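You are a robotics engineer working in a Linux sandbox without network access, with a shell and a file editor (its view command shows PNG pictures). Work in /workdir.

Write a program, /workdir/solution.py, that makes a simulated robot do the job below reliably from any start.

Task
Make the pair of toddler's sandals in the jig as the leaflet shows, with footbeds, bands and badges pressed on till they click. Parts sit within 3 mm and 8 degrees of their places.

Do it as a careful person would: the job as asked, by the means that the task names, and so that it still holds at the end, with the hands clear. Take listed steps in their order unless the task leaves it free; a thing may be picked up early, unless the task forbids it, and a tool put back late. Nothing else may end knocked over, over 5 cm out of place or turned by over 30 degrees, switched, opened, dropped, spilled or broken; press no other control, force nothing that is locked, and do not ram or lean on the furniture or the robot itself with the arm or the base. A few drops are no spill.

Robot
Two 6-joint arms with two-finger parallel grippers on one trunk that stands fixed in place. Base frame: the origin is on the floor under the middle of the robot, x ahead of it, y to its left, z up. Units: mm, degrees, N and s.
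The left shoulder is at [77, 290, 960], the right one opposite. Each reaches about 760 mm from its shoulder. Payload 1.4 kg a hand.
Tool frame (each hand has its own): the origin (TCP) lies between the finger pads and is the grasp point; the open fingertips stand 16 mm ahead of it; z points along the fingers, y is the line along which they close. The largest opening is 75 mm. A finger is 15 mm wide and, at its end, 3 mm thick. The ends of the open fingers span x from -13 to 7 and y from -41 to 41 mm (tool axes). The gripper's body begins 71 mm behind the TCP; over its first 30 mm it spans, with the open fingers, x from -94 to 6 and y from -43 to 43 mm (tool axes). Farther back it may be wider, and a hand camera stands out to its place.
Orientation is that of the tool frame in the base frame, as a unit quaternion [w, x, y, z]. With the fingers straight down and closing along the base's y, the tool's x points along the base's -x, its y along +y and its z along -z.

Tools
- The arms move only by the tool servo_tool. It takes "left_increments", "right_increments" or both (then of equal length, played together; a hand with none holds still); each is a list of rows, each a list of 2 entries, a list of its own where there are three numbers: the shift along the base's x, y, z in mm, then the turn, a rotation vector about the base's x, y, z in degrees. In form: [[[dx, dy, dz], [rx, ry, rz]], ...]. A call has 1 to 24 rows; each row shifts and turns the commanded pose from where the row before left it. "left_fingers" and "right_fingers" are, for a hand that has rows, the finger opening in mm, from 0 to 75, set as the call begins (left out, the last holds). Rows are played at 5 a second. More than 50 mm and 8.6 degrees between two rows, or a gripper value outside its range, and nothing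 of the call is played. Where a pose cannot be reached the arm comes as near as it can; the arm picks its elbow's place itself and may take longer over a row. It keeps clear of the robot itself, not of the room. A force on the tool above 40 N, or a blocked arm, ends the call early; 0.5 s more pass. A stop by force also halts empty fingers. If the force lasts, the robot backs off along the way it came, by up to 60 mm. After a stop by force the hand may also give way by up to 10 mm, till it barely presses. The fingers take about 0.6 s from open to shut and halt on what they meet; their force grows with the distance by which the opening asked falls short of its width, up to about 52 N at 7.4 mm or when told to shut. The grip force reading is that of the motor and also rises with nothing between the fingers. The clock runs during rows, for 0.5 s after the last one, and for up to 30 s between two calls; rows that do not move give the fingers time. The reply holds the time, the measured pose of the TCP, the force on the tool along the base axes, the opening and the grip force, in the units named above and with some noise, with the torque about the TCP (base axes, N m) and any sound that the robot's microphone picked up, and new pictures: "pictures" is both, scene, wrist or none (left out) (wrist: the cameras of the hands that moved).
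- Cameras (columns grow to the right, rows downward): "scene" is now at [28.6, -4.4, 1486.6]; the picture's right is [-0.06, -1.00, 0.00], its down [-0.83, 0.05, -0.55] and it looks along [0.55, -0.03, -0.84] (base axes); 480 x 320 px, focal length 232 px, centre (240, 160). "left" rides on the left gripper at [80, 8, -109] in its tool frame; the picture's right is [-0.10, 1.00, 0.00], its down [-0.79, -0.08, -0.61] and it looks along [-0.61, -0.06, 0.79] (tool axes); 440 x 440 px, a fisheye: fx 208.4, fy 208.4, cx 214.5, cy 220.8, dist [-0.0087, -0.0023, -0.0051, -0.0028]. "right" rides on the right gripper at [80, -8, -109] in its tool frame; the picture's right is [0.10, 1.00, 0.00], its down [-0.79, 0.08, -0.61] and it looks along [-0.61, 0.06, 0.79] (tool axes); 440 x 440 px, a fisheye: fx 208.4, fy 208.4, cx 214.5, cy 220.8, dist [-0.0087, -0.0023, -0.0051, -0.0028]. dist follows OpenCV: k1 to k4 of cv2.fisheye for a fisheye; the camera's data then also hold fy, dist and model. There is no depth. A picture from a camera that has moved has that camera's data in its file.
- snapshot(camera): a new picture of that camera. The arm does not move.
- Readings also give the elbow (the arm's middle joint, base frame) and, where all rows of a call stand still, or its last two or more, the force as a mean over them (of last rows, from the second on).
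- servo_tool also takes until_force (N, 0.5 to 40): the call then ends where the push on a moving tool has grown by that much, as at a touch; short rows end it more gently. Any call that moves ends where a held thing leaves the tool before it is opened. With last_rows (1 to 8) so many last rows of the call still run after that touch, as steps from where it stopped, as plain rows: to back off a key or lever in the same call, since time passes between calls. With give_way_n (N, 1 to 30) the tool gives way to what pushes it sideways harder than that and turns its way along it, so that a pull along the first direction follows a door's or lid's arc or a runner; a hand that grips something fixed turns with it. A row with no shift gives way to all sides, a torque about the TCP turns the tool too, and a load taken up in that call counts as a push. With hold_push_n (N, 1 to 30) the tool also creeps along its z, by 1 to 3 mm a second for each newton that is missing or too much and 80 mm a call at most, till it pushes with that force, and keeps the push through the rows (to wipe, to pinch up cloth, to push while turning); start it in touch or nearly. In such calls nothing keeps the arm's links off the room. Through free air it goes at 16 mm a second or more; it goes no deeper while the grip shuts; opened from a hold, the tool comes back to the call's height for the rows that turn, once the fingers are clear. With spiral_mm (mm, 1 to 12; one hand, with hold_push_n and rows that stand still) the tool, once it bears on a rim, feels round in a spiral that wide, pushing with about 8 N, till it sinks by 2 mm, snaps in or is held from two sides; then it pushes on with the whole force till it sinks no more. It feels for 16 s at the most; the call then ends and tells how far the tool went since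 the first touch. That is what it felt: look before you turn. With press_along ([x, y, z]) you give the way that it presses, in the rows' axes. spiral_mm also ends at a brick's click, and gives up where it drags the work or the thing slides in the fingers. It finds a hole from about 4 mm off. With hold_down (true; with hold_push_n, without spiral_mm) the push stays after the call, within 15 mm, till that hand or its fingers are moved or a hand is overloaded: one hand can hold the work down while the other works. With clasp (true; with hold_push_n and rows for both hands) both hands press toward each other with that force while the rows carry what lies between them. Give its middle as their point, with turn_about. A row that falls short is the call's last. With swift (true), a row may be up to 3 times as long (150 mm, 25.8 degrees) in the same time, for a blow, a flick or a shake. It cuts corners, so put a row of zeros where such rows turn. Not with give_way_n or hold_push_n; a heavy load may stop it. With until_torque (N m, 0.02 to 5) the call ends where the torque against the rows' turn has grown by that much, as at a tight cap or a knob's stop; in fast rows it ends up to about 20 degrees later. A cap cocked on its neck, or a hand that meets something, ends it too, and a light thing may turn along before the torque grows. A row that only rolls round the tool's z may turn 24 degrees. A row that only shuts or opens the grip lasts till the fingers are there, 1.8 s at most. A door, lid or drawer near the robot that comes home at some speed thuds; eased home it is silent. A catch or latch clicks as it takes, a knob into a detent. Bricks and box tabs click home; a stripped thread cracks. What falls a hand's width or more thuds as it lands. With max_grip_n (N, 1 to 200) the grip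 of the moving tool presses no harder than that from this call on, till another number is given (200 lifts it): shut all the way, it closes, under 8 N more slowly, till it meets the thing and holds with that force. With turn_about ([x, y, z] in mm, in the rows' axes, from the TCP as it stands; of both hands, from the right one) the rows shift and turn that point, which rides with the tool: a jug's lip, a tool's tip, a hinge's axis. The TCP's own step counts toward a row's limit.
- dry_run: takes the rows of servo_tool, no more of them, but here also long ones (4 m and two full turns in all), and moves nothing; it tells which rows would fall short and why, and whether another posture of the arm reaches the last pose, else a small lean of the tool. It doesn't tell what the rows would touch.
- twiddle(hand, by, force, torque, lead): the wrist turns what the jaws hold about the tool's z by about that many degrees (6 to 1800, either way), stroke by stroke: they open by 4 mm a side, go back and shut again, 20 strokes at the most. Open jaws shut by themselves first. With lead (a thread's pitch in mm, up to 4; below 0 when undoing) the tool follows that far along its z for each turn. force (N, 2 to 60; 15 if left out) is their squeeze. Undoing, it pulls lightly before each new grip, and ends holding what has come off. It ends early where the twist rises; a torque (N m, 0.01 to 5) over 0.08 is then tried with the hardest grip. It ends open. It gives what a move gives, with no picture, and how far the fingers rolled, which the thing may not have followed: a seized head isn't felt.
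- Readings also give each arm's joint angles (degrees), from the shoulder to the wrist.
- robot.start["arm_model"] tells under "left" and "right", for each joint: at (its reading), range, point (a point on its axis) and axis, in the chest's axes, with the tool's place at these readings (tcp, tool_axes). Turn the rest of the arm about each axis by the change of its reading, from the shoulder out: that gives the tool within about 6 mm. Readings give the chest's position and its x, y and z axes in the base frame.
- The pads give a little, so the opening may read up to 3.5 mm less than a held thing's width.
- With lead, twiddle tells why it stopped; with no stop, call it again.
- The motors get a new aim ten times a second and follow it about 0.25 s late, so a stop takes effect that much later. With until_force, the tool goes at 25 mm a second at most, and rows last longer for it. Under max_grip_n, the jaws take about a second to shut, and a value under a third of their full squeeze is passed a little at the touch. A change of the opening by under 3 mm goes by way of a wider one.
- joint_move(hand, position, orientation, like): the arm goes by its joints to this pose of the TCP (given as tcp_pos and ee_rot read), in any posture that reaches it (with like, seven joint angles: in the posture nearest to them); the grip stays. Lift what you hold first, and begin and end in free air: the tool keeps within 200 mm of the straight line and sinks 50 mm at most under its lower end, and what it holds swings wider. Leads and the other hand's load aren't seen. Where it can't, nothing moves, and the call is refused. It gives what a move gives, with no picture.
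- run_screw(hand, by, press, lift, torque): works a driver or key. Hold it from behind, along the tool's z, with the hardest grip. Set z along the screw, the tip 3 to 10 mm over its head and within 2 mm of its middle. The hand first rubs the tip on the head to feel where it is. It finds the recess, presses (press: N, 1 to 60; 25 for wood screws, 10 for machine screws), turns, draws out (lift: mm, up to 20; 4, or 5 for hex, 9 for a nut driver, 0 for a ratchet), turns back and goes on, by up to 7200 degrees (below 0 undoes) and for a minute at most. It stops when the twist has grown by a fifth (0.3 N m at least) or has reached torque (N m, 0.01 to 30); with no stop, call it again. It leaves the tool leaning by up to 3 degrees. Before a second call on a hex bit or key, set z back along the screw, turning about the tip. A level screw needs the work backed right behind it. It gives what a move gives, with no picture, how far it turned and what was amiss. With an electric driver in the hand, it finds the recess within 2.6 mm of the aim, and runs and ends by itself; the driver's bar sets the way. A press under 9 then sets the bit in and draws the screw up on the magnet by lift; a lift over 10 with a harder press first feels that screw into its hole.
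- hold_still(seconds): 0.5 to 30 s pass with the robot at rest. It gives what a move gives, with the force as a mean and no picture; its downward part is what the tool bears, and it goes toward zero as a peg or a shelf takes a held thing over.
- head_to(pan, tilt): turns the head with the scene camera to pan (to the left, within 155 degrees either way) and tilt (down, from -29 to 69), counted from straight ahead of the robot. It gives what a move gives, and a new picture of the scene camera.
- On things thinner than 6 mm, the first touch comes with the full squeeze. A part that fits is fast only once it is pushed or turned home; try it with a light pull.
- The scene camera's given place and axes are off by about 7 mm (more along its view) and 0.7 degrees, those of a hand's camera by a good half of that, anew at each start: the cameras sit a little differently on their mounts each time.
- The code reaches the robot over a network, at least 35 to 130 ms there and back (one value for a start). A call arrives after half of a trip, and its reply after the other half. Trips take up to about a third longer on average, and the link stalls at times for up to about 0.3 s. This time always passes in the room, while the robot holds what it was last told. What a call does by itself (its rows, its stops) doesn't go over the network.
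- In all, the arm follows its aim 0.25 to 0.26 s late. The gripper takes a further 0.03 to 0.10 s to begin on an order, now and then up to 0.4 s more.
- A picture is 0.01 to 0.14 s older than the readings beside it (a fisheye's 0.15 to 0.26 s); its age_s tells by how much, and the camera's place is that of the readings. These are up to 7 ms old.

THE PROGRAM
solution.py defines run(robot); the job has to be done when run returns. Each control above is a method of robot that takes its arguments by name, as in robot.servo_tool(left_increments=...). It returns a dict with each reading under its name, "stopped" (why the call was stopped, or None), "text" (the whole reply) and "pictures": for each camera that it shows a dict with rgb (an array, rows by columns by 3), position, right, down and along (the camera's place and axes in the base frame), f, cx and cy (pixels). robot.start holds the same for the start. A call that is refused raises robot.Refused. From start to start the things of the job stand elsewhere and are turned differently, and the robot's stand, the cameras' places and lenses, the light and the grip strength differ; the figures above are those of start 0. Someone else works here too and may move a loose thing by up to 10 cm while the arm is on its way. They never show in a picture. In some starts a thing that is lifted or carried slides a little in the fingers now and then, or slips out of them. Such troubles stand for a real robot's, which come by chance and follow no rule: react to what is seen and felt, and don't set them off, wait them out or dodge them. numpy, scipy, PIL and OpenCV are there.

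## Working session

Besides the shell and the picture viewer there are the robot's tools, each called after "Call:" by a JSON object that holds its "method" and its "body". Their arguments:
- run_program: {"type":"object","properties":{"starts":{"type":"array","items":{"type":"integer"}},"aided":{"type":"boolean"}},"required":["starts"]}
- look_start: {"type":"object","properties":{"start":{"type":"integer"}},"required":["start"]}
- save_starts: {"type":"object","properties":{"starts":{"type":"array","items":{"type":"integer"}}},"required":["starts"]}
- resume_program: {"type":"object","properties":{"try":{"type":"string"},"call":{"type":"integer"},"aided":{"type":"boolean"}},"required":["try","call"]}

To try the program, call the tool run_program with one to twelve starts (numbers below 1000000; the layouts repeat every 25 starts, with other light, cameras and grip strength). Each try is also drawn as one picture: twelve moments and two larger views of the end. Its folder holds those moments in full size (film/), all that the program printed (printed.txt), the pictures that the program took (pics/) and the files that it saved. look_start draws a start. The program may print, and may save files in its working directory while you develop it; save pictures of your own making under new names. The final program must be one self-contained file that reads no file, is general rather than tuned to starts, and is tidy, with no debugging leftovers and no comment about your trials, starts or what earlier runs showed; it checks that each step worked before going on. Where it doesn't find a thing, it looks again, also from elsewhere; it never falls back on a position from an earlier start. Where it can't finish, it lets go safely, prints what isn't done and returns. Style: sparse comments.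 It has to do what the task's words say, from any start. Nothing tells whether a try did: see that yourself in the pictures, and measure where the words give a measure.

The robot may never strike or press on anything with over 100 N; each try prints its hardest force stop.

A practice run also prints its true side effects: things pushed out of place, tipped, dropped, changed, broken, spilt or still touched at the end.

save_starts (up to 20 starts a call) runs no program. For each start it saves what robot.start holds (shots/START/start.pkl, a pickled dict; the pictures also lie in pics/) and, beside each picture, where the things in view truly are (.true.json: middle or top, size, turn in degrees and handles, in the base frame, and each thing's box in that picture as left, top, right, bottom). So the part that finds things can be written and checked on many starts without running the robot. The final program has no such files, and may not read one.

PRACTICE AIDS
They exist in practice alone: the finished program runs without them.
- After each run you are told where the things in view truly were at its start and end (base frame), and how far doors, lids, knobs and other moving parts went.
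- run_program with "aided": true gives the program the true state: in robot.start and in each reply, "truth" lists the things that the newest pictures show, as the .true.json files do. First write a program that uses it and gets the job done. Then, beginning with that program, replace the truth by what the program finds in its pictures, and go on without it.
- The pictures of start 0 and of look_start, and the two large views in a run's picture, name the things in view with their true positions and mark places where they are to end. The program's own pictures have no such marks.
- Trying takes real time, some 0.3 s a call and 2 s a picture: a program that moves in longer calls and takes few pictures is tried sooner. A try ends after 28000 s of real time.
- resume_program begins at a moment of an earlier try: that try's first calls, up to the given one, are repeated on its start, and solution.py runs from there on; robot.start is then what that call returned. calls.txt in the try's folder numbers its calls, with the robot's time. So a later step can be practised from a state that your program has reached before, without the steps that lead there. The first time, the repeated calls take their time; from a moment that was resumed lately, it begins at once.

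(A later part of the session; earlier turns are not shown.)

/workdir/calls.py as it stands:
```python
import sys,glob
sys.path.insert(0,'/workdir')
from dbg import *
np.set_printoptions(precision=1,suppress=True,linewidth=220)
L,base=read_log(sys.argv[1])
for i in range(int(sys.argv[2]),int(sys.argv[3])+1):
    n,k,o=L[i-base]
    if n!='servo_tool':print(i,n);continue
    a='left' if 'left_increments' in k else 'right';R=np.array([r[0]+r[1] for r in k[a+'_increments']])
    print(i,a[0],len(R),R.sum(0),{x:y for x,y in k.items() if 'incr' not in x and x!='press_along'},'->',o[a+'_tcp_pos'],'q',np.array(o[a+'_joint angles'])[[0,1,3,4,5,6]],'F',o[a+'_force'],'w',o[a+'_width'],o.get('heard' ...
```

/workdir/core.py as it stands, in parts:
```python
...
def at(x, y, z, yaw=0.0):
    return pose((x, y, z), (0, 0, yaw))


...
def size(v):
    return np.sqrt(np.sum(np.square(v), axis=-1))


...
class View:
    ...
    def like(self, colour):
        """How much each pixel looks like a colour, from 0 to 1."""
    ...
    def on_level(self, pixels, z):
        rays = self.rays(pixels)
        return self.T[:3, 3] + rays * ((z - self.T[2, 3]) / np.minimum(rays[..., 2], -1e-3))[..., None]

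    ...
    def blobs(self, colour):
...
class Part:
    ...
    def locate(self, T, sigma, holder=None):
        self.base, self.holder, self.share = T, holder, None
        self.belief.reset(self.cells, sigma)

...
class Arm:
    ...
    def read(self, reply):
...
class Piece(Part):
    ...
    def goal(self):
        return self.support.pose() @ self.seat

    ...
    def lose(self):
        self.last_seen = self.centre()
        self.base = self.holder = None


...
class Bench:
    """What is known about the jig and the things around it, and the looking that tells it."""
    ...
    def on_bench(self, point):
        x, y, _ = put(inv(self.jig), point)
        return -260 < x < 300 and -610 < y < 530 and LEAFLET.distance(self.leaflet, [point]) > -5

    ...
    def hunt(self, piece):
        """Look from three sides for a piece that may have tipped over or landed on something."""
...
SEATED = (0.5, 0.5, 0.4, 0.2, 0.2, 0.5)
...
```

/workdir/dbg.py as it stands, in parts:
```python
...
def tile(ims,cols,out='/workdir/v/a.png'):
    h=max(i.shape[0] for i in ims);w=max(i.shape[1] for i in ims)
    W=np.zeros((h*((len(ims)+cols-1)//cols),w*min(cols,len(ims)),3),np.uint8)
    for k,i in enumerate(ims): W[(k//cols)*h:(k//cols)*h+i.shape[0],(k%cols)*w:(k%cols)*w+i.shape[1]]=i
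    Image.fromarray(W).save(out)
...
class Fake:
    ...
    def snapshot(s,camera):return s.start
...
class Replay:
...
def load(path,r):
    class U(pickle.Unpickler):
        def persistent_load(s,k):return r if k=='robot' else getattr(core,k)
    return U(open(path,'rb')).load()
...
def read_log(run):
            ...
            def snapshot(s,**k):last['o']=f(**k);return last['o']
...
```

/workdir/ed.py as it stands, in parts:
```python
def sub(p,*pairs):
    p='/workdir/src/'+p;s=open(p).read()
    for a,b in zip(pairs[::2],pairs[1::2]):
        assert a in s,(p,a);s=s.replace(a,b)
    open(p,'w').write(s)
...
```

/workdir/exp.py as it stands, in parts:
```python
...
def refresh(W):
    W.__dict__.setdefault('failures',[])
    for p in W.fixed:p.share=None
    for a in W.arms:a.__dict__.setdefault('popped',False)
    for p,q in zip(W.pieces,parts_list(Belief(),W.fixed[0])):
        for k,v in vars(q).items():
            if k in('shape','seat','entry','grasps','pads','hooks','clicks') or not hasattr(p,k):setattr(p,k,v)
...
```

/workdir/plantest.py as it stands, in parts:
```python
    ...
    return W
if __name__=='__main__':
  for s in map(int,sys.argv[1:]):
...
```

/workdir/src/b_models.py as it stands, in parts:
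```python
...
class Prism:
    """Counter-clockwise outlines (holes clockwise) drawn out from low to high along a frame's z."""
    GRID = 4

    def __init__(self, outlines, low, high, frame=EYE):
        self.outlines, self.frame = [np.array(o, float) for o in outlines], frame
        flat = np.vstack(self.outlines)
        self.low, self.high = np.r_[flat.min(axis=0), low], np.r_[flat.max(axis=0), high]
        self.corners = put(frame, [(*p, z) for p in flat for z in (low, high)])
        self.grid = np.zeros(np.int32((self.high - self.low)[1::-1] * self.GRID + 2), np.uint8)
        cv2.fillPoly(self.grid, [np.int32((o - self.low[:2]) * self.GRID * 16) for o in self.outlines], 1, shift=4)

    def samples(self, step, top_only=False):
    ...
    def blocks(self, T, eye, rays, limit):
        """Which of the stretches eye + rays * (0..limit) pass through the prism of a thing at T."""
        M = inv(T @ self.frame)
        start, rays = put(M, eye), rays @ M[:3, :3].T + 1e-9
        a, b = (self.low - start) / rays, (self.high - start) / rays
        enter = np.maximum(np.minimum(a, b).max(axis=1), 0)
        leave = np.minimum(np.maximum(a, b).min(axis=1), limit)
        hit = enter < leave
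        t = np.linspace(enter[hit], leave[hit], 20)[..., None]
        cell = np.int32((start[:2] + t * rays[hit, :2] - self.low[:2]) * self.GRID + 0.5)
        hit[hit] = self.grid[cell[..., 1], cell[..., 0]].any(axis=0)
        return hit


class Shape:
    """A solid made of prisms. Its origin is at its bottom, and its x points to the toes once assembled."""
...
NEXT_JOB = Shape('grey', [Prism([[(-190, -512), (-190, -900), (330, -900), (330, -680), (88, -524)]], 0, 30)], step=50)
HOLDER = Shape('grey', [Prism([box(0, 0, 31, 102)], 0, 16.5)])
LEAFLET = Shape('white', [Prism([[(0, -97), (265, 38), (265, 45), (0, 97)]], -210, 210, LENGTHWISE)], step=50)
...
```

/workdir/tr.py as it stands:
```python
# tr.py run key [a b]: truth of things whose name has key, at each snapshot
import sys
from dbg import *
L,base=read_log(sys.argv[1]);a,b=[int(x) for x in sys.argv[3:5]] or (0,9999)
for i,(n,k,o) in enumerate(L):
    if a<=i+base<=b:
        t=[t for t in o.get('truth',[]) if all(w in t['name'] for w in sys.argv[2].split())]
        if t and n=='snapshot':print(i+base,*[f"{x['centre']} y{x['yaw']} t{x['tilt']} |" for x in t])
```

```bash
cd /workdir; cat src/h_work.py
```

```text
# ---------------------------------------------------------------- the work

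HOVER = 22.0
IN_HAND = (0.6, 0.25, 0.6, 0.5, 0.6, 0.5)
SLIDE = (2.5, 0.3, 2.5, 0.5, 4, 0.5)
SEATED = (0.5, 0.5, 0.4, 0.2, 0.2, 0.5)
PECKS = (0, 0, -1.6, 1.6, -3.2, 3.2)
ATTEMPTS = 18


class Worker(Planner):
    """Picks the pieces, sets them in their places and presses them home."""

    def clicks(self):
        return sum(arm.clicks for arm in self.arms)

    def approach(self, arm, piece, G, height, width):
        """Bring the hand over a loose piece and look that it is still there."""
        T = piece.pose() @ G
        self.use(arm)
        self.go(arm, lifted(T, height), width=width)
        view = arm.snapshot()
        self.check_place(arm, view, piece)
        self.notice(arm, view)
        if self.cost(arm, piece.pose() @ G, width, self.around(piece), 1) == np.inf:
            raise Trouble(f'the {piece.name} needs another grasp')

    def check_place(self, arm, view, piece):
        before = piece.pose()
        self.confirm(arm, view, piece)
        # Of the poses that look alike, keep the one that the grasp was chosen for.
        piece.base = piece.base @ min(piece.shape.twins(), key=lambda twin: size(gap(before, piece.pose() @ twin)[3:]))
        moved = gap(before, piece.pose())
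        if size(moved[:3]) > 20 or size(moved[3:]) > 20:
            raise Trouble(f'the {piece.name} has been moved')

    def pick(self, piece, arm, grasp):
        twin = self.cheapest(arm, piece, piece.pose(), grasp.T, grasp.opening, self.around(piece))[1]
        G = twin @ grasp.T
        above = put(piece.pose(), piece.shape.corners)[:, 2].max() - put(piece.pose() @ G, TIP_CORNERS)[:, 2].min()

        def sink(height):
            if arm.move(lifted(piece.pose() @ G, height), until_force=14):
                raise Trouble(f'the fingers met something beside the {piece.name}')

        self.approach(arm, piece, G, above + HOVER, grasp.opening)
        sink(above + 5)
        if piece.shape.small and piece.ground and grasp.lean < 47:
            # A picture tells little about how far off a small thing is, so the fingertips feel for the bench.
            if arm.feel_down(arm.tips() - piece.ground + 24):
                say('touch', arm.tips() - piece.ground)
                if abs(arm.tips() - piece.ground) > 7:
                    raise Trouble(f'the fingers met something beside the {piece.name}')
                self.belief.measure(lambda x: arm.tips(x) - piece.ground, 0.35)
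            self.check_place(arm, arm.snapshot(), piece)
        else:
            self.check_place(arm, arm.snapshot(), piece)
            arm.settle(lifted(piece.pose() @ G, above + 4), 1.2)
            sink(0)
        for tries_left in (3, 2, 1, 0):
            arm.settle(piece.pose() @ G, 0.9)
            arm.play([STILL], width=0)
            say('grip', arm.width, grasp.width, gap(arm.tool(), piece.pose() @ G))
            # The arm may creep on while the fingers close.
            if not tries_left or size(gap(arm.tool(), piece.pose() @ G)[:3]) < (2.4 if piece.shape.small else 3.2):
                break
            arm.play([STILL], width=grasp.opening)
        if not -5 < arm.width - grasp.width < grasp.excess:
            arm.play([STILL], width=grasp.opening)
            piece.lose()
            raise Trouble(f'the fingers missed the {piece.name}')
        # The pads centre the piece and square it up; it keeps its place along them.
        off = gap(pose(PINCH), inv(arm.tool()) @ piece.pose() @ G @ pose(PINCH)) * (1, 0, 1, 0, 1, 0)
        piece.locate(nudge(pose(PINCH), off) @ pose(-PINCH) @ inv(twin @ grasp.squared), IN_HAND, arm)
        arm.held, arm.holding, arm.grasp = piece, arm.width, piece.base
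        arm.shift((0, 0, 22))
        self.check_hold(arm)

    def check_hold(self, arm):
        piece = arm.held
        if arm.emptied():
            piece.lose()
            arm.held = None
            raise Trouble(f'the {piece.name} slipped out')

    def watch(self, arm, reaches=(5, 4, 3, 2, 2)):
        """Look at the held piece and at the work under it."""
        self.check_hold(arm)
        view = arm.snapshot()
        if arm.held:
            self.refit(arm, view, arm.held, SLIDE)
        self.register(arm, view, reaches)
        return view

    def release(self, arm):
        piece = arm.held
        piece.locate(piece.pose(), (1.5, 1.5, 1.5, 2, 2, 2))
        arm.held = None
        arm.play([STILL], width=arm.width + 14)
        arm.shift((0, 0, put(piece.pose(), piece.shape.corners)[:, 2].max() + 16 - arm.tips()))

    def set_down(self, piece, spots):
        """Lay the held piece on the first of the spots that is free and within reach."""
        arm = piece.holder
        for spot in spots:
            def cheapest():
                return self.cheapest(arm, piece, spot, inv(piece.local()), min(arm.width + 14, 75), self.things([piece]), 2)

            if cheapest()[0] == np.inf:
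                continue
            where = spot @ cheapest()[1]
            self.go(arm, lifted(where, 25) @ inv(piece.local()))
            self.notice(arm, self.watch(arm))
            if self.space(piece.shape, where, self.things([piece])) > 5 and cheapest()[0] < np.inf:
                arm.move(lifted(where, 6) @ inv(piece.local()), until_force=14)
                self.check_hold(arm)
                arm.feel_down(32)
                self.release(arm)
                return self.sight(piece, at(*piece.pose()[:2, 3], TABLE, heading(piece.pose())))
        piece.locate(arm.grasp, IN_HAND, arm)
        raise Trouble(f'there is no free spot for the {piece.name}')

    def drag(self, piece, arm, T, way, end):
        G = inv(piece.pose()) @ T
        say('drag', piece.name, arm.name, way, end[:3, 3], heading(end), arm.joints(piece.pose() @ G)[0])
        self.approach(arm, piece, G, 34, 0)
        arm.settle(lifted(piece.pose() @ G, 12), 1.0)
        arm.feel_down(13)
        arm.shift(way - (0, 0, 2), pace=5, until_force=18)
        say('dragged', arm.force, arm.tips())
        arm.shift((0, 0, 35))
        piece.lose()
        piece.last_seen = put(end, piece.shape.middle)

    def insert(self, piece):
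        arm, clicks = piece.holder, self.clicks()

        def watch(*reaches):
            self.watch(arm, *reaches)
            if piece.share < 0.45:
                raise Trouble(f'the {piece.name} sits badly in the fingers')

        def cheapest():
            cost, twin = self.cheapest(arm, piece, piece.goal(), inv(piece.local()), min(arm.width + 14, 75),
                                       self.things(piece.stack()), 1)
            if cost == np.inf:
                raise Trouble(f'the {piece.name} cannot be put in as it is held')
            return twin

        def target(height):
            return lifted(piece.goal() @ twin, height) @ inv(piece.local())

        def proud():
            """How far its highest corner stands above where it belongs."""
            corners = piece.shape.corners
            return (put(piece.pose(), corners) - put(piece.goal() @ twin, corners))[:, 2].max()

        def entered(aim, allowed):
            self.check_hold(arm)
            say('   miss', gap(piece.goal() @ twin, piece.pose()), proud(), arm.force, self.clicks() - clicks, arm.tips() - piece.goal()[2, 3] - piece.entry)
            if not (piece.clicks or piece.shape.small):
                watch()
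            off = gap(piece.goal(), piece.pose())[:2] - aim[:2]
            return self.clicks() > clicks or size(off) < 3.5 and proud() < np.clip(allowed, piece.entry - 4.5, piece.entry - 2.2)

        def peck(spiral):
            # A picture tells least along its line of sight, so that is where the piece is tried.
            ahead = unit((piece.centre() - arm.camera()[:3, 3]) * (1, 1, 0))
            for k, offset in enumerate(PECKS):
                arm.unload()
                arm.settle(pose(ahead * offset) @ target(piece.entry + 3), 0.7, point=piece.local()[:3, 3])
                say('   near', offset, gap(piece.goal() @ twin, piece.pose()))
                arm.feel_down(proud() + 18, stray=2.5)
                if entered(ahead * offset, 2.8 + k):
                    return True
            if spiral:
                arm.settle(target(piece.entry + 2), 1.0, point=piece.local()[:3, 3])
                arm.push(9, [STILL], spiral_mm=4)
                return entered(STILL, np.inf)

        twin = cheapest()
        self.go(arm, target(piece.entry + HOVER))
        watch((9, 6, 4, 3, 2, 2))
        for spiral in (False, False, True):
            twin = cheapest()
            arm.move(target(piece.entry + 6), until_force=14)
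            watch()
            shown = piece.support.share or 0
            if peck(spiral):
                for twist in (0, 2.5, -2.5)[:1 if piece.shape.small else 3]:
                    if piece.clicks and self.clicks() <= clicks:
                        arm.push(16, [np.array([0, 0, 0, 0, 0, twist * k / 3]) for k in (1, 1, 1, -1, -1, -1)])
                        say('   pushed', gap(piece.goal() @ twin, piece.pose()), proud(), arm.force, self.clicks() - clicks)
                return self.release(arm)
            arm.unload()
            arm.shift((0, 0, piece.entry + 8))
            watch()
            if shown > 0.6 and (piece.support.share or 0) < 0.3:
                # It sticks in its support and has lifted that along.
                say('STUCK')
                arm.feel_down(piece.entry + 26)
                return self.release(arm)
        raise Trouble(f'the {piece.name} does not go in')

    def inspect(self, piece):
        """How far the piece's corners are seen to be from their places."""
        for part in piece.stack()[1:-1]:
            self.belief.loosen(part.cells, (0.4, 0.4, 0.1, 0, 0, 0.25))
        view = self.watch(self.busy)
        piece.locate(piece.goal(), SEATED)
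        piece.ground = None
        self.refit(self.busy, view, piece, (2, 2, 2, 3, 3, 3 * bool(piece.shape.period)))
        say('inspect', piece.name, piece.share, piece.astray().max(), gap(piece.goal(), piece.pose()))
        return piece.astray() + (0 if piece.share > 0.5 else np.inf)

    def press(self, piece):
        """Push a piece home with the shut fingertips."""
        clicks, things = self.clicks(), self.things(piece.stack())
        ways = sorted((self.pointing(put(piece.pose(), pad), things) for pad in piece.pads), key=lambda way: way[0])
        for arm, G in [(arm, inv(piece.pose()) @ T) for cost, arm, T in ways if cost < ways[0][0] + 2.5]:
            self.use(arm)
            self.go(arm, lifted(piece.pose() @ G, 20), width=0)
            self.watch(arm)
            arm.settle(lifted(piece.pose() @ G, 5), 1.0)
            arm.feel_down(28)
            for options in ({'force': 16}, {'force': 24}) if piece.clicks else ({'force': 6, 'spiral_mm': 2},):
                if self.clicks() == clicks:
                    arm.push(**options)
            say('pressed', piece.name, arm.joints(arm.tool())[0], arm.force, self.clicks() - clicks)
            arm.shift((0, 0, 40), width=0)
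            arm.play([STILL], width=60)
            if self.clicks() > clicks or not piece.clicks:
                return

    def fasten(self, last):
        """Press the piece, and others if a catch came undone, till each that should have clicked has."""
        pieces = [p for p in self.pieces[::-1] if p.clicks and (p.done or p is last)]
        lodged = self.inspect(last).mean() < last.entry - 2.5
        for piece in sorted(pieces, key=lambda p: p.side != last.side):
            if self.clicks() < len(pieces) and (lodged if piece is last else any(arm.popped for arm in self.arms)):
                self.press(piece)
                self.inspect(last)
        if self.clicks() < len(pieces):
            return False
        self.arms[0].clicks -= self.clicks() - len(pieces)
        for arm in self.arms:
            arm.popped = False
        if last.astray().max() > 2.5 or last.share < 0.5:
            last.locate(last.goal(), SEATED)
        return True

    def bed(self, piece):
        """See that a piece without a catch lies home."""
        off = self.inspect(piece).max()
        if 3 < off < 15 and not piece.shape.small:
            self.press(piece)
            off = self.inspect(piece).max()
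        return off < 3

    def secure(self, piece):
        piece.done = self.fasten(piece) if piece.clicks else self.bed(piece)
        piece.support.covered = piece.done and piece.shape.colour == 'blue'
        return piece.done

    def fetch(self, piece):
        """Take the piece up, or make it easier to take."""
        for self.margin in (5, 2.5, 1.2):
            plan = self.plan(piece)
            if self.margin == 5 and (not plan or len(self.failures) % 3 == 2):
                self.examine(piece)
                plan = self.plan(piece)
            plan = (piece, *plan) if plan else self.plan_room(piece)
            if plan:
                piece, arm, grasp, spot = plan
                say('plan', piece.name, arm.name, grasp.lean, grasp.width, self.margin, spot is not None and (spot[:3, 3], heading(spot)))
                self.pick(piece, arm, grasp)
                return spot is None or self.set_down(piece, [spot])
            stroke = self.plan_drag(piece)
            if stroke:
                return self.drag(piece, *stroke)
        raise Trouble(f'the {piece.name} is out of reach')

    def advance(self, piece):
        """Take the next step that brings the piece nearer to its place."""
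        for arm in self.arms:
            if arm.held and not (arm.held is piece and piece.shape.floor):
                self.set_down(arm.held, self.spots(arm.held))
        if piece.base is None:
            self.find(piece)
            if piece.astray().max() < 5 and self.secure(piece):
                return
        if piece.holder or self.fetch(piece):
            self.insert(piece)
            if not self.secure(piece):
                piece.lose()
                raise Trouble(f'the {piece.name} is not home')

    def recover(self):
        """Get the hands off the work."""
        for arm in self.arms:
            try:
                self.check_hold(arm)
                if arm.tips() < TABLE + 80:
                    arm.unload()
                    arm.shift((0, 0, 30))
            except Trouble as trouble:
                print(trouble)

    def persist(self, step, *details):
        """Take a step till it returns something true, getting clear after each trouble."""
        for _ in range(ATTEMPTS):
            try:
                if step(*details):
                    return
            except Trouble as trouble:
                print(trouble)
                self.failures += [(arm, arm.tool()) for arm in self.arms if arm is self.busy]
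                self.recover()
        raise Trouble('that step keeps failing')

    def fit(self, piece):
        self.persist(lambda: self.advance(piece) or piece.done)
        self.failures.clear()

    def prepare(self):
        steps = [functools.partial(self.park, arm) for arm in self.arms] + [self.find_jig]
        steps += [functools.partial(step, arm) for step in (self.park, self.calibrate) for arm in self.arms[::-1]]
        for step in steps + [self.survey]:
            self.persist(lambda: step() or True)

    def finish(self):
        """Let go of whatever is still held and take both hands away."""
        self.recover()
        for arm in sorted(self.arms, key=lambda arm: arm is not self.busy):
            for step in (lambda: arm.held and self.set_down(arm.held, self.spots(arm.held)),
                         lambda: arm.held and arm.feel_down(arm.tips() - TABLE + 20),
                         lambda: arm.held and self.release(arm), lambda: self.park(arm)):
                try:
                    step()
                except Trouble as trouble:
                    print(trouble)


def run(robot):
    worker = Worker(robot)
    try:
        worker.prepare()
        for piece in worker.pieces:
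            worker.fit(piece)
    except (Trouble, robot.Refused) as trouble:
        print(trouble)
    worker.finish()
    left = [piece.name for piece in worker.pieces if not piece.done]
    print('Not fitted: ' + (', '.join(left) or 'everything') if left or not worker.pieces else 'Both sandals are made.')


def say(*words):
    print(*(round(float(w), 2) if isinstance(w, float) else w for w in words))
```

```bash
cd /workdir; cat exp.py sol_dev.py sol_drop.py build.py t50.py lg.sh lg2.sh; cat resume.txt
```

```text
import sys; sys.path.insert(0,'/workdir')
from dbg import *
import traceback,contextlib,rec
def refresh(W):
    W.__dict__.setdefault('failures',[])
    for p in W.fixed:p.share=None
    for a in W.arms:a.__dict__.setdefault('popped',False)
    for p,q in zip(W.pieces,parts_list(Belief(),W.fixed[0])):
        for k,v in vars(q).items():
            if k in('shape','seat','entry','grasps','pads','hooks','clicks') or not hasattr(p,k):setattr(p,k,v)
def harness(body):
  def run(robot):
    r=Logged(robot)
    with open('out.txt','w',buffering=1) as f,contextlib.redirect_stdout(f):
      try:
        print('began',time.strftime('%H:%M:%S'),os.getcwd())
        rec.install(core,'cases.pk',lambda:r.n+r.base)
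        if robot.start.get('time_s',1)>0:
            path,*at_=open('/workdir/resume.txt').read().split();r.base=int(path[-8:-4]);W=load('/workdir/'+path,r);r.base=int(at_[0]) if at_ else r.base;print('== checkpoint',r.base);refresh(W);at_ and [a.read(r.start) for a in W.arms]
        else:
            W=Worker(r);W.prepare()
        body(W,r)
      except Exception:traceback.print_exc(file=f)
      finally:r.save();print('ended',time.strftime('%H:%M:%S'),'cpu',time.process_time())
  return run
import sys; sys.path.insert(0,'/workdir')
from exp import *
@harness
def run(W,r):
    try:
        for p in W.pieces:
            if not p.done:dump(W,r,p.name);W.fit(p)
    except Trouble as e:print('GAVE UP',e)
    dump(W,r,'end');W.finish()
import sys; sys.path.insert(0,'/workdir')
from exp import *
import re,random
@harness
def run(W,r):
    r.cap=1300
    start=int(re.search(r'start(\d+)',os.getcwd())[1]);rnd=random.Random(start)
    victims=set(rnd.sample([p.name for p in W.pieces[:14]],2)+[rnd.choice([p.name for p in W.pieces[10:14]])]+([W.pieces[15].name] if start%2 else []))
    print('victims',victims)
    play=core.Arm.play
    def drop(a,rows,width=None,**o):
        if a.held and a.held.name in victims and not o and len(rows)>6 and sys._getframe(1).f_code.co_name=='travel':
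            victims.discard(a.held.name);k=rnd.randint(1,len(rows)-3)
            play(a,rows[:k]);print('DROP',a.held.name,'row',k,len(rows),a.held.centre())
            play(a,rows[k:k+2],width=a.width+16);a.holding=99
            return 'the held thing left the tool (test)'
        return play(a,rows,width,**o)
    core.Arm.play=drop
    try:
        for p in W.pieces:
            if not p.done:dump(W,r,p.name);W.fit(p)
    except Trouble as e:print('GAVE UP',e)
    dump(W,r,'end');W.finish()
import glob
open('/workdir/core.py','w').write(''.join(open(f).read() for f in sorted(glob.glob('/workdir/src/*.py'))))
# replay of hunts at given calls
from dbg import *
L,base=read_log('028_193')
for i0 in (191,230,265):
    r=Replay(L);r.i=0
    W=load('runs/027_start193/ck_0167.pkl',r)
    for a in W.arms:a.popped=False
    p=next(p for p in W.pieces if not p.done);p.locate(p.goal(),SEATED);p.lose()
    idx=[i for i in range(i0-base+1,len(L)) if L[i][0]=='snapshot'][:4]
    def look_at(*a):
        i=idx.pop(0);o=L[i][2];arm=[a for a in W.arms if a.name in o['pictures']][0]
        for j in (i-2,i-1):
            if L[j][0]!='snapshot':arm.read(L[j][2])
        r.i=i-1;return arm,arm.snapshot()
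    W.look_at=look_at;t=time.time();W.hunt(p);print(time.time()-t,gap(p.goal(),p.pose()),p.astray().max())
# lg.sh run_start [tail] : condensed log
grep -v -E "^(watch|refit|confirm|survey|apart|touch|grip|inspect|   #.*force$|   near|   miss|resight)" runs/${1/_/_start}/out.txt | cut -c1-${3:-150} | uniq -c | tail -${2:-12}
# lg2.sh run_start from_regex count : fuller log
grep -v -E "^(watch|   #.*force$|   near|survey|the .* arm did not get to its goal: the held)" runs/${1/_/_start}/out.txt | sed -n "/$2/,\$p" | head -${3:-30} | cut -c1-${4:-150} | uniq -c | sed 's/^ *1 //; s/  */ /g'
runs/027_start193/ck_0167.pkl 191
```

```bash
cd /workdir; cat dbg.py rec.py; ls runs/029_start203 | head -50; bash lg.sh 029_203 40
```

```text
import sys,pickle,time
sys.path.insert(0,'/workdir')
import core
from core import *
from PIL import Image
np.set_printoptions(precision=2,suppress=True,linewidth=190)
def tile(ims,cols,out='/workdir/v/a.png'):
    h=max(i.shape[0] for i in ims);w=max(i.shape[1] for i in ims)
    W=np.zeros((h*((len(ims)+cols-1)//cols),w*min(cols,len(ims)),3),np.uint8)
    for k,i in enumerate(ims): W[(k//cols)*h:(k//cols)*h+i.shape[0],(k%cols)*w:(k%cols)*w+i.shape[1]]=i
    Image.fromarray(W).save(out)
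def overlay(arm,view,parts,k=2,fingers=False,others=()):
    im=cv2.resize(np.uint8(np.clip(view.image,0,255)),None,fx=k,fy=k,interpolation=cv2.INTER_CUBIC)
    E=[(p.shape.colour,p.pose(),visible_edges(view,p.shape,p.pose(),arm.solids()+[(o.shape,o.pose()) for o in (*parts,*others) if o is not p and o.name!='jig'])) for p in parts]
    if fingers:E.append(('dark',arm.tool(),finger_edges(arm.width)))
    for c,T,(P,D,O,S,W) in E:
        if len(P)<2:continue
        uv,n=view.normals(put(T,P),D@T[:3,:3].T,O@T[:3,:3].T);d,f=view.seek_edges(uv,n,2,c,S)
        for u,nn,dd,ff in zip(uv,n,d,f):
            a=((u+.5)*k-.5)*8
            cv2.circle(im,tuple(np.int32(a)),7,(0,255,0) if ff else (255,0,255),-1,cv2.LINE_AA,3)
            if ff and abs(dd)>.35:cv2.line(im,tuple(np.int32(a)),tuple(np.int32(a+nn*dd*k*8*3)),(255,0,0),1,cv2.LINE_AA,3)
    return im[::-1,::-1]
class Fake:
    def __init__(s,start):s.start=start
    def snapshot(s,camera):return s.start
class Logged:
    """wraps the robot, keeps every call"""
    cap=1100
    def __init__(s,r):s.base=0;s.r=r;s.start=r.start;s.Refused=r.Refused;s.n=0;s.f=open('log.pk','wb');pickle.dump(('start',{},r.start),s.f)
    def __getattr__(s,n):
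        def f(**k):
            if s.n>s.cap:raise EOFError('dev cap')
            o=getattr(s.r,n)(**k);s.n+=1;pickle.dump((n,k,o),s.f);s.f.flush()
            ex=[l for l in o['text'].split('\n') if not l.startswith(('left_','right_','time_s','chest','head pan','left joints allow','right joints allow','pictures','stops so'))]
            if ex and n!='snapshot':print("   #",s.n+s.base,*[e.replace('the force on the tool changed by as much as was asked','force').split('; the commanded')[0][:300] for e in ex])
            return o
        return f
    def save(s):s.f.close()
def truth_of(o):
    return {(t['name'],tuple(t['centre'])):t for t in o.get('truth',[])}
def report(B,start):
    sys.path.insert(0,'/workdir');from tab import things
    T=things(start%25);b=[t['centre'] for t in T if 'star' in t['name']][0];J=at(b[0]+176,b[1]+30.6,740)
    for p in B.pieces:
        if p.base is None:print(p.name,'NOT FOUND');continue
        M=J@inv(B.jig)@p.pose();c=put(M,p.shape.middle);key=p.name.split()[-1]
        C=[t for t in T if key in t['name'] and (key!='band' or p.shape.colour in t['name'] and p.name.split()[1] in t['name']) and (key not in('sole','footbed') or p.name.split()[0] in t['name']) and (key!='badge' or p.name.split()[1] in t['name'])]
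        if not C:print(p.name,c,'no truth');continue
        t=min(C,key=lambda t:size(c-t['centre']));print(f'{p.name:20s} {p.score:.2f}',c-t['centre'],round(wrap(heading(M)-t['yaw']-90,p.shape.period or 1),1))
class Replay:
    def __init__(s,L):s.L=L;s.start=L[0][2];s.i=0;s.Refused=RuntimeError
    def __getattr__(s,n):
        def f(**k):
            s.i+=1
            if s.i>=len(s.L):raise EOFError
            assert s.L[s.i][0]==n,(s.i,n,s.L[s.i][0]);return s.L[s.i][2]
        return f
import io,os,glob
def dump(W,r,tag):
    """checkpoint for resume_program"""
    class P(pickle.Pickler):
        def persistent_id(s,o):
            if o is r:return 'robot'
            for n in ('NEXT_JOB','PLATE','HOLDER','LEAFLET','MODULE','SQUEAKER','CUSHION','EYE'):
                if o is getattr(core,n):return n
    n=r.n+r.base
    with open(f'ck_{n:04d}.pkl','wb') as f:P(f).dump(W)
    print(f'== checkpoint {n} {tag}')
def load(path,r):
    class U(pickle.Unpickler):
        def persistent_load(s,k):return r if k=='robot' else getattr(core,k)
    return U(open(path,'rb')).load()
def wire(view,items,k=4,half=70,centre=None):
    im=cv2.resize(np.uint8(np.clip(view.image,0,255)),None,fx=k,fy=k,interpolation=cv2.INTER_CUBIC)
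    for P,c in items:
        for u in view.project(P):
            if np.all(np.abs(u)<1000):cv2.circle(im,tuple(np.int32(((u+.5)*k-.5)*8)),6,c,-1,cv2.LINE_AA,3)
    im=im[::-1,::-1];c=np.int32((439-view.project(centre))*k) if centre is not None else np.array([222,225])*k
    c=np.clip(c,half*k,(440-half)*k)
    return np.ascontiguousarray(im[c[1]-half*k:c[1]+half*k,c[0]-half*k:c[0]+half*k])
def scene_wire(W,arm,view,k=4,half=70):
    items=[(put(arm.tool(),finger_edges(arm.width)[0]),(0,255,255))]
    for p in W.known()+W.fixed:
        if size(p.centre()-arm.tool()[:3,3])<170:
            E=visible_edges(view,p.shape,p.pose(),arm.solids()+[(o.shape,o.pose()) for o in W.known() if o is not p])
            if len(E[0]):items.append((put(p.pose(),E[0]),(255,255,0) if p.holder else (255,0,255)))
    return wire(view,items,k,half)
def read_log(run):
    import re
    d=glob.glob(f'/workdir/runs/{run}*' if '_' not in run else f'/workdir/runs/{run}'.replace('_','_start') if 'start' not in run else f'/workdir/runs/{run}')[0]
    if os.path.exists(d+'/log.pkl'):L=pickle.load(open(d+'/log.pkl','rb'))
    else:
        L=[];f=open(d+'/log.pk','rb')
        try:
            while 1:L.append(pickle.load(f))
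        except (EOFError,pickle.UnpicklingError):pass
    read_log.dir=d
    return L,int(re.search(r'checkpoint (\d+)',open(d+'/out.txt').read())[1]) if L[0][2].get('time_s',1)>0 else 0
def replay(run,ck,until,show=(),k=4,half=70,cols=3,step=None):
    """re-run the present code on a log from a checkpoint; overlays at the listed calls"""
    import re
    L,base=read_log(run);d=read_log.dir
    ims=[];last={}
    class R(Replay):
        def __getattr__(s,n):
            f=Replay.__getattr__(s,n)
            def g(**kw):
                if s.i+base in show and last:
                    im=scene_wire(W,last['arm'],last['view'],k,half);cv2.putText(im,str(s.i+base),(4,18),0,.6,(255,255,0),2);ims.append(im)
                if s.i+base>=until:raise EOFError
                return f(**kw)
            return g
    r=R(L);r.i=ck-base
    W=load(f'{d}/ck_{ck:04d}.pkl',r) if ck else Worker(r)
    snap=Arm.snapshot
    def spy(a):
        v=snap(a);last.update(arm=a,view=v);return v
    Arm.snapshot=spy
    try:
        if step:step(W)
        else:
            if not ck:W.prepare()
            for p in W.pieces:
                if not p.done:W.fit(p)
    except EOFError:pass
    finally:Arm.snapshot=snap
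    if ims:tile(ims,cols)
    return W,last,L,base
def true_state(W,o,start_truth):
    """compare beliefs with the truth in a reply"""
    if not o.get('truth') or W.jig is None:return {}
    b=[t['centre'] for t in start_truth if 'star' in t['name']]
    if not b:return {}
    J=at(b[0][0]+176,b[0][1]+30.6,740)@inv(W.jig);out={}
    for p in W.known():
        key=p.name.split()[-1]
        C=[t for t in o['truth'] if key in t['name'] and (key!='band' or p.shape.colour in t['name'] and p.name.split()[1] in t['name']) and (key not in('sole','footbed') or p.name.split()[0] in t['name']) and (key!='badge' or p.name.split()[1] in t['name']) and (key!='module' or 'light' in t['name'])]
        if not C:continue
        M=J@p.pose();c=put(M,p.shape.middle);t=min(C,key=lambda t:size(c-t['centre']))
        out[p]=f"err {np.round(c-t['centre'],1)} yaw {wrap(heading(M)-t['yaw']-90,p.shape.period or 1):.0f} tilt {np.degrees(np.arccos(min(M[2,2],1))):.0f}/{t['tilt']} z {t['centre'][2]:.0f}"
    return out
def spy_truth(get):
    """print the true error after each fit; get() gives the worker and the start's truth"""
    snap=Arm.snapshot;last={}
    def spy(a):
        r=a.robot;f=r.snapshot
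        class R:
            def snapshot(s,**k):last['o']=f(**k);return last['o']
        a.robot=R()
        try:return snap(a)
        finally:a.robot=r
    Arm.snapshot=spy
    for name in('refit','confirm'):
        def wrapf(g):
            def h(W,arm,view,piece,*a,**k):
                try:return g(W,arm,view,piece,*a,**k)
                finally:
                    t=true_state(W,last['o'],get()).get(piece)
                    if t:print('      TRUE',t)
            return h
        setattr(Bench,name,wrapf(getattr(Bench,name)))
"""records hunts for offline study"""
import pickle
def install(core,path,index):
    f=open(path,'wb');g=core.match_views
    def h(looks,shape,tilts):
        if len(tilts)==1:pickle.dump(dict(i=index(),looks=looks,shape=shape),f);f.flush()
        return g(looks,shape,tilts)
    core.match_views=h
calls.txt
cases.pk
ck_0047.pkl
ck_0101.pkl
ck_0139.pkl
ck_0166.pkl
ck_0188.pkl
ck_0227.pkl
ck_0250.pkl
ck_0269.pkl
ck_0291.pkl
ck_0308.pkl
ck_0326.pkl
ck_0346.pkl
ck_0364.pkl
ck_0386.pkl
ck_0414.pkl
ck_0433.pkl
ck_0930.pkl
film
film.png
log.pk
out.txt
pics
printed.txt
solution.py
      1 == checkpoint 364 left high band
      1 plan left high band left 28 60 5 False
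      1 == checkpoint 386 right high band
      1 plan right high band right -5 60 5 False
      1 DROP right high band row 13 17 [ 434.01 -166.63  869.64]
      1 the right arm did not get to its goal: the held thing left the tool (test)
      1 the right high band slipped out
      1 hunt right high band 4 0.79 0.81 [ 434.73 -166.63  803.59] -178.5 [0. 0. 1.] [-0.02 -0.03  1.  ]
      1 pressed right high band [20.97 31.35 93.83 42.95 90.26  4.03] [-1.4  0.5  3.2] 1
      1 == checkpoint 414 left star badge
      1 plan left star badge right 12 20.25 5 False
      1 == checkpoint 433 right flower badge
      1 plan right flower badge right 12 22.0 5 False
      1 DROP right flower badge row 9 19 [ 377.84 -116.19  852.93]
      1    # 445 heard: thud
      1 the right arm did not get to its goal: the held thing left the tool (test)
      1 the right flower badge slipped out
      1 hunt right flower badge 4 0.91 0.91 [ 377.69 -115.76  760.11] -120.0 [0. 0. 1.] [-0.06 -0.07  1.  ]
      1 plan right flower badge right 12 22.0 5 False
      1    pushed [ 0.29  1.   -0.08 -0.03 -0.17  0.18] -0.05 [-0.9 -0.1 17.4] 0
      1 the right flower badge is not home
      1 the right flower badge is not where it was
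      1 the right flower badge is not in sight
      1 plan right flower badge right 12 22.0 5 False
      2 the right flower badge is not where it was
      1 plan right flower badge right 12 22.0 5 False
      1 the right flower badge is not where it was
      1 plan right flower badge right 20 22.0 5 False
      2 the right flower badge is not where it was
      1 the right flower badge is not in sight
      1 plan right flower badge right 12 22.0 5 False
      2 the right flower badge is not where it was
      1 the right flower badge is not in sight
      2 the right flower badge is not where it was
      1 the right flower badge is not in sight
      1 plan right flower badge right 4 22.0 5 False
      2 the right flower badge is not where it was
      1 GAVE UP that step keeps failing
      1 == checkpoint 930 end
      1 ended 03:42:24 cpu 205.030256973
```

```bash
cd /workdir; bash lg2.sh 029_203 "checkpoint 433" 60; python3 calls.py 029_203 470 490 | cut -c1-170; python3 tr.py 029_203 flower 433 520
```

```text
== checkpoint 433 right flower badge
plan right flower badge right 12 22.0 5 False
confirm right flower badge 0.88 [266.69 -75.79 758.49] tint 0.92909867
touch 1.59
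confirm right flower badge 0.77 [266.83 -76.27 758.48] tint 0.91636163
grip 20.8 22.0 [ 0.11 -0.01 0.09 0.02 -0.24 0.11]
DROP right flower badge row 9 19 [ 377.84 -116.19 852.93]
 # 445 heard: thud
the right flower badge slipped out
hunt right flower badge 4 0.91 0.91 [ 377.69 -115.76 760.11] -120.0 [0. 0. 1.] [-0.06 -0.07 1. ]
plan right flower badge right 12 22.0 5 False
confirm right flower badge 0.84 [ 376.72 -114.34 758.49] tint 0.9359996
touch -5.1
confirm right flower badge 0.45 [ 376.76 -113.29 758.57] tint 0.7682349
resight right flower badge [(np.float64(0.86), np.float64(5.15), array([ 375.93, -111.68, 751. ]))]
confirm right flower badge 0.74 [ 376.41 -110.41 758.5 ] tint 0.84957576
grip 20.8 22.0 [ 0.16 -0.58 0.6 -0.23 -0.1 0.14]
refit right flower badge 0.52 (7, 0) [ 0.8 0.39 -0.75 -0.37 -0. 0.17]
refit right flower badge 0.54 None [ 0.8 0.38 -0.73 -0.37 -0. 0.17]
 miss [ 0.26 1.23 2.24 -0.07 -0.03 0.22] 2.25 [-1.9 -1.3 1.6] 0 2.6
 pushed [ 0.29 1. -0.08 -0.03 -0.17 0.18] -0.05 [-0.9 -0.1 17.4] 0
refit right flower badge 0.49 None [ 0.88 0.65 0.01 -0.01 0.04 -0.09]
inspect right flower badge 0.49 1.18 [ 0.93 0.68 -0.01 -0.02 0.05 -0.08]
the right flower badge is not home
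confirm right flower badge 0.21 [533.81 -86.5 758.5 ] tint 0.0
resight right flower badge []
the right flower badge is not where it was
the right flower badge is not in sight
plan right flower badge right 12 22.0 5 False
confirm right flower badge 0 [ 542.85 -368.77 758.5 ] tint 0.0
resight right flower badge []
the right flower badge is not where it was
confirm right flower badge 0.13 [532.94 -86.28 758.5 ] tint 0.0
resight right flower badge [(np.float64(0.83), np.float64(0.0), array([ 441. , -236.95, 751. ]))]
the right flower badge is not where it was
plan right flower badge right 12 22.0 5 False
confirm right flower badge 0 [ 421.31 -412.19 758.5 ] tint 0.0
resight right flower badge []
the right flower badge is not where it was
plan right flower badge right 20 22.0 5 False
confirm right flower badge 0 [ 541.31 -370.04 758.5 ] tint 0.0
resight right flower badge []
the right flower badge is not where it was
confirm right flower badge 0.28 [532.75 -86.43 758.5 ] tint 0.0
resight right flower badge []
the right flower badge is not where it was
the right flower badge is not in sight
plan right flower badge right 12 22.0 5 False
confirm right flower badge 0 [ 540.79 -369.65 758.5 ] tint 0.0
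resight right flower badge []
the right flower badge is not where it was
confirm right flower badge 0.3 [533.22 -84.23 758.5 ] tint 0.0
resight right flower badge []
the right flower badge is not where it was
the right flower badge is not in sight
confirm right flower badge 0.17 [ 436.13 -123.97 758.5 ] tint 0.00079650705
resight right flower badge []
the right flower badge is not where it was
confirm right flower badge 0.37 [530.93 -86.5 758.5 ] tint 0.0
resight right flower badge []
470 r 3 [-0.3  0.6  0.3  0.1  0.2 -0.1] {} -> [433.5, -157.9, 859.1] q [ 21.7  29.1  94.7  54.1  77.3 -96.9] F [-2.0, -0.8, -0.4] w 20.8  
471 r 18 [  0.    0.  -26.8   0.    0.    0. ] {'until_force': 6} -> [433.9, -158.5, 852.5] q [ 21.6  29.7  95.3  53.   77.3 -96.8] F [-1.3, -0.6, 1.0] w 20.8  stopped in
472 r 14 [  0.    0.  -20.2   0.    0.    0. ] {'until_force': 9} -> [433.6, -156.9, 852.6] q [ 21.8  29.6  95.4  52.8  77.4 -96.8] F [-1.9, -1.3, 1.6] w 20.8  stopped in
473 r 6 [0. 0. 0. 0. 0. 0.] {'hold_push_n': 16} -> [433.9, -158.0, 850.3] q [ 21.8  29.7  95.9  52.1  77.5 -96.8] F [-0.9, -0.1, 17.4] w 20.8  
474 r 1 [0. 0. 0. 0. 0. 0.] {'right_fingers': 34.8} -> [435.8, -157.0, 848.3] q [ 21.8  29.9  96.   51.3  77.4 -96.7] F [-0.4, 0.1, 11.0] w 34.4  
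475 r 4 [ 0.   0.  26.7  0.   0.   0. ] {} -> [433.3, -158.1, 866.6] q [ 21.7  28.7  93.4  56.   77.4 -96.8] F [0.8, 0.3, -0.4] w 34.4  
476 snapshot
477 r 16 [  -5.3    1.6  120.3   -1.1    0.2 -101.2] {'right_fingers': 75.0} -> [427.1, -153.6, 986.7] q [21.4 26.8 68.9 72.5 90.3  4. ] F [1.2, 0.4, -0.8] w 74.4  
478 snapshot
479 r 9 [  52.8    1.4 -107.6    2.2    0.9  -45.8] {'right_fingers': 75.0} -> [479.2, -152.2, 883.0] q [17.6 38.9 73.6 58.1 95.9 45.6] F [2.3, 0.4, 1.2] w 74.4  
480 snapshot
481 r 14 [-6.5 12.1 -3.8 -2.7 -0.8 89.8] {'right_fingers': 75.0} -> [474.1, -142.1, 878.2] q [ 22.3  39.2  74.2  56.8  84.6 -38.1] F [1.4, 1.0, 0.2] w 74.4  
482 snapshot
483 r 8 [ -6.4  -5.   29.    2.1   0.8 -44. ] {'right_fingers': 75.0} -> [466.9, -145.6, 905.2] q [20.4 36.6 72.3 59.3 89.9  3.2] F [2.8, 1.5, 0.6] w 74.4  
484 snapshot
485 r 21 [-242.6 -370.7  117.8   -1.2    0.3  -64.8] {'right_fingers': 75.0} -> [225.0, -516.4, 1024.0] q [-51.9  -0.6  94.2  74.5  90.1  -4.3] F [2.4, -2.5, 1.6] w 74.4 
486 l 12 [  77.1 -101.3 -136.9   -0.5   -0.1  -28.6] {'left_fingers': 75.0} -> [345.3, 208.1, 884.0] q [ 17.3  11.7 113.   47.1  90.3   5. ] F [0.1, 0.0, 1.0] w 72.4  
487 snapshot
488 l 10 [222.3   2.2  -0.8  -1.8  -8.2   7.7] {'left_fingers': 75.0} -> [567.8, 209.3, 884.1] q [ 9.8 55.2 45.  63.1 90.3  5. ] F [-4.8, 1.2, -0.6] w 72.4  
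489 snapshot
490 l 12 [ -30.9 -181.3  -10.6   -5.5  -15.   -19.1] {'left_fingers': 75.0} -> [536.7, 29.7, 871.8] q [29.2 45.6 68.8 33.3 90.2  5.3] F [-4.9, 2.8, -0.8] w 72.4  
433 [265.0, -70.0, 759.0] y-90.0 t0 |
435 [265.0, -70.0, 759.0] y-90.0 t0 |
439 [265.0, -70.0, 759.0] y-90.0 t0 |
447 [376.0, -110.0, 760.0] y-89.0 t0 |
449 [376.0, -110.0, 760.0] y-89.0 t0 |
451 [376.0, -110.0, 760.0] y-89.0 t0 |
453 [376.0, -110.0, 760.0] y-89.0 t0 |
455 [376.0, -110.0, 760.0] y-89.0 t0 |
459 [376.0, -110.0, 760.0] y-89.0 t0 |
465 [434.0, -164.0, 863.0] y-91.0 t0 |
467 [436.0, -167.0, 850.0] y-91.0 t0 |
476 [437.0, -164.0, 838.0] y-91.0 t0 |
478 [437.0, -164.0, 838.0] y-91.0 t0 |
480 [437.0, -164.0, 838.0] y-91.0 t0 |
482 [437.0, -164.0, 838.0] y-91.0 t0 |
484 [437.0, -164.0, 838.0] y-91.0 t0 |
487 [437.0, -164.0, 838.0] y-91.0 t0 |
489 [437.0, -164.0, 838.0] y-91.0 t0 |
491 [437.0, -164.0, 838.0] y-91.0 t0 |
493 [437.0, -164.0, 838.0] y-91.0 t0 |
496 [437.0, -164.0, 838.0] y-91.0 t0 |
498 [437.0, -164.0, 838.0] y-91.0 t0 |
500 [437.0, -164.0, 838.0] y-91.0 t0 |
502 [437.0, -164.0, 838.0] y-91.0 t0 |
504 [437.0, -164.0, 838.0] y-91.0 t0 |
506 [437.0, -164.0, 838.0] y-91.0 t0 |
508 [437.0, -164.0, 838.0] y-91.0 t0 |
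510 [437.0, -164.0, 838.0] y-91.0 t0 |
512 [437.0, -164.0, 838.0] y-91.0 t0 |
516 [437.0, -164.0, 838.0] y-91.0 t0 |
518 [437.0, -164.0, 838.0] y-91.0 t0 |
520 [437.0, -164.0, 838.0] y-91.0 t0 |
```

```bash
cd /workdir; cat > t51.py <<'E'
# offline hunts: t51.py run ck key snapshots...
from dbg import *
import exp
def setup(run,ck,key,snaps,near=None):
    L,base=read_log(run);r=Replay(L);r.i=0
    W=load(f'{read_log.dir}/ck_{ck:04d}.pkl',r);exp.refresh(W)
    for a in W.arms:a.held=None
    p=next(p for p in W.pieces if key in p.name)
    p.locate(p.goal() if near is None else at(*near),SEATED);p.lose()
    idx=[i-base for i in snaps];views=[]
    def look_at(*a):
        i=idx.pop(0);o=L[i][2];arm=[a for a in W.arms if a.name in o['pictures']][0]
        for j in range(max(i-3,1),i):
            if L[j][0]!='snapshot':arm.read(L[j][2])
        r.i=i-1;v=arm.snapshot();views.append((arm,v));return arm,v
    W.look_at=look_at
    return W,p,views,L
if __name__=='__main__':
    W,p,views,L=setup('029_203',433,'flower',[478,480,482,484])
    g=Bench.stray
    def spy(W,arm,view,shape,near,within):
        d=size(near-view.T[:3,3])
        for b in view.blobs(shape.colour):
            pt=view.on_level(np.argwhere(b)[:,::-1].mean(axis=0),near[2])
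            print('blob',b.sum(),round(b.sum()*(d/view.focal[0]/shape.radius)**2,2),pt,near,W.on_bench(pt))
        o=g(W,arm,view,shape,near,within);print('->',o and (o.seen.sum(),o.depth.min()));return o
    Bench.stray=spy
    W.hunt(p)
    tile([np.uint8(np.clip(v.image,0,255))[::-1,::-1] for a,v in views]+[np.repeat(np.uint8(v.like('purple')*255)[::-1,::-1,None],3,2) for a,v in views],4)
E
OMP_NUM_THREADS=1 python3 t51.py | grep -v ^watch
```

```text
blob 222 2.54 [ 444.18 -168.65  830.95] [ 434.95 -167.39  830.95] True
blob 18 0.21 [659.04 -31.48 830.95] [ 434.95 -167.39  830.95] True
-> (np.int64(222), np.float64(266.0))
blob 631 5.43 [ 466.09 -193.74  760.  ] [ 471.55 -158.79  760.  ] True
blob 52 0.45 [774.98  15.34 760.  ] [ 471.55 -158.79  760.  ] False
-> None
blob 611 5.09 [ 436.3 -129.4  760. ] [ 471.55 -158.79  760.  ] True
-> None
blob 503 5.29 [ 466.79 -157.56  760.  ] [ 471.55 -158.79  760.  ] True
blob 34 0.36 [765.57  31.25 760.  ] [ 471.55 -158.79  760.  ] False
-> None
```

```bash
cd /workdir; cat ed.py; cp -r src src_old4; cat > e1.py <<'E'
from ed import *
sub('a_geom.py' if 0 else 'b_models.py',
"""    GRID = 4

""","""
""",
"""        self.grid = np.zeros(np.int32((self.high - self.low)[1::-1] * self.GRID + 2), np.uint8)
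        cv2.fillPoly(self.grid, [np.int32((o - self.low[:2]) * self.GRID * 16) for o in self.outlines], 1, shift=4)""",
"""        self.scale = min(4, 1200 / np.ptp(flat, axis=0).max())
        self.grid = np.zeros(np.int32((self.high - self.low)[1::-1] * self.scale + 2), np.uint8)
        cv2.fillPoly(self.grid, [np.int32((o - self.low[:2]) * self.scale * 16) for o in self.outlines], 1, shift=4)""",
"* self.GRID + 0.5)","* self.scale + 0.5)",
"HOLDER = Shape(","BEYOND = Prism([[(-243, 512), (900, 512), (900, 1500), (-1200, 1500), (-1200, -1200), (-243, -1200)]], -1, 0)\nHOLDER = Shape(")
E
grep -n "GRID\|class Prism" -A1 src/*.py | head -20
```

```text
def sub(p,*pairs):
    p='/workdir/src/'+p;s=open(p).read()
    for a,b in zip(pairs[::2],pairs[1::2]):
        assert a in s,(p,a);s=s.replace(a,b)
    open(p,'w').write(s)
def between(p,a,b,new):
    p='/workdir/src/'+p;s=open(p).read();i=s.index(a);j=s.index(b,i) if b else len(s)
    open(p,'w').write(s[:i]+new+s[j:])
src/b_models.py:48:class Prism:
src/b_models.py-49-    """Counter-clockwise outlines (holes clockwise) drawn out from low to high along a frame's z."""
src/b_models.py:50:    GRID = 4
src/b_models.py-51-
--
src/b_models.py:57:        self.grid = np.zeros(np.int32((self.high - self.low)[1::-1] * self.GRID + 2), np.uint8)
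src/b_models.py:58:        cv2.fillPoly(self.grid, [np.int32((o - self.low[:2]) * self.GRID * 16) for o in self.outlines], 1, shift=4)
src/b_models.py-59-
--
src/b_models.py:83:        cell = np.int32((start[:2] + t * rays[hit, :2] - self.low[:2]) * self.GRID + 0.5)
src/b_models.py-84-        hit[hit] = self.grid[cell[..., 1], cell[..., 0]].any(axis=0)
```

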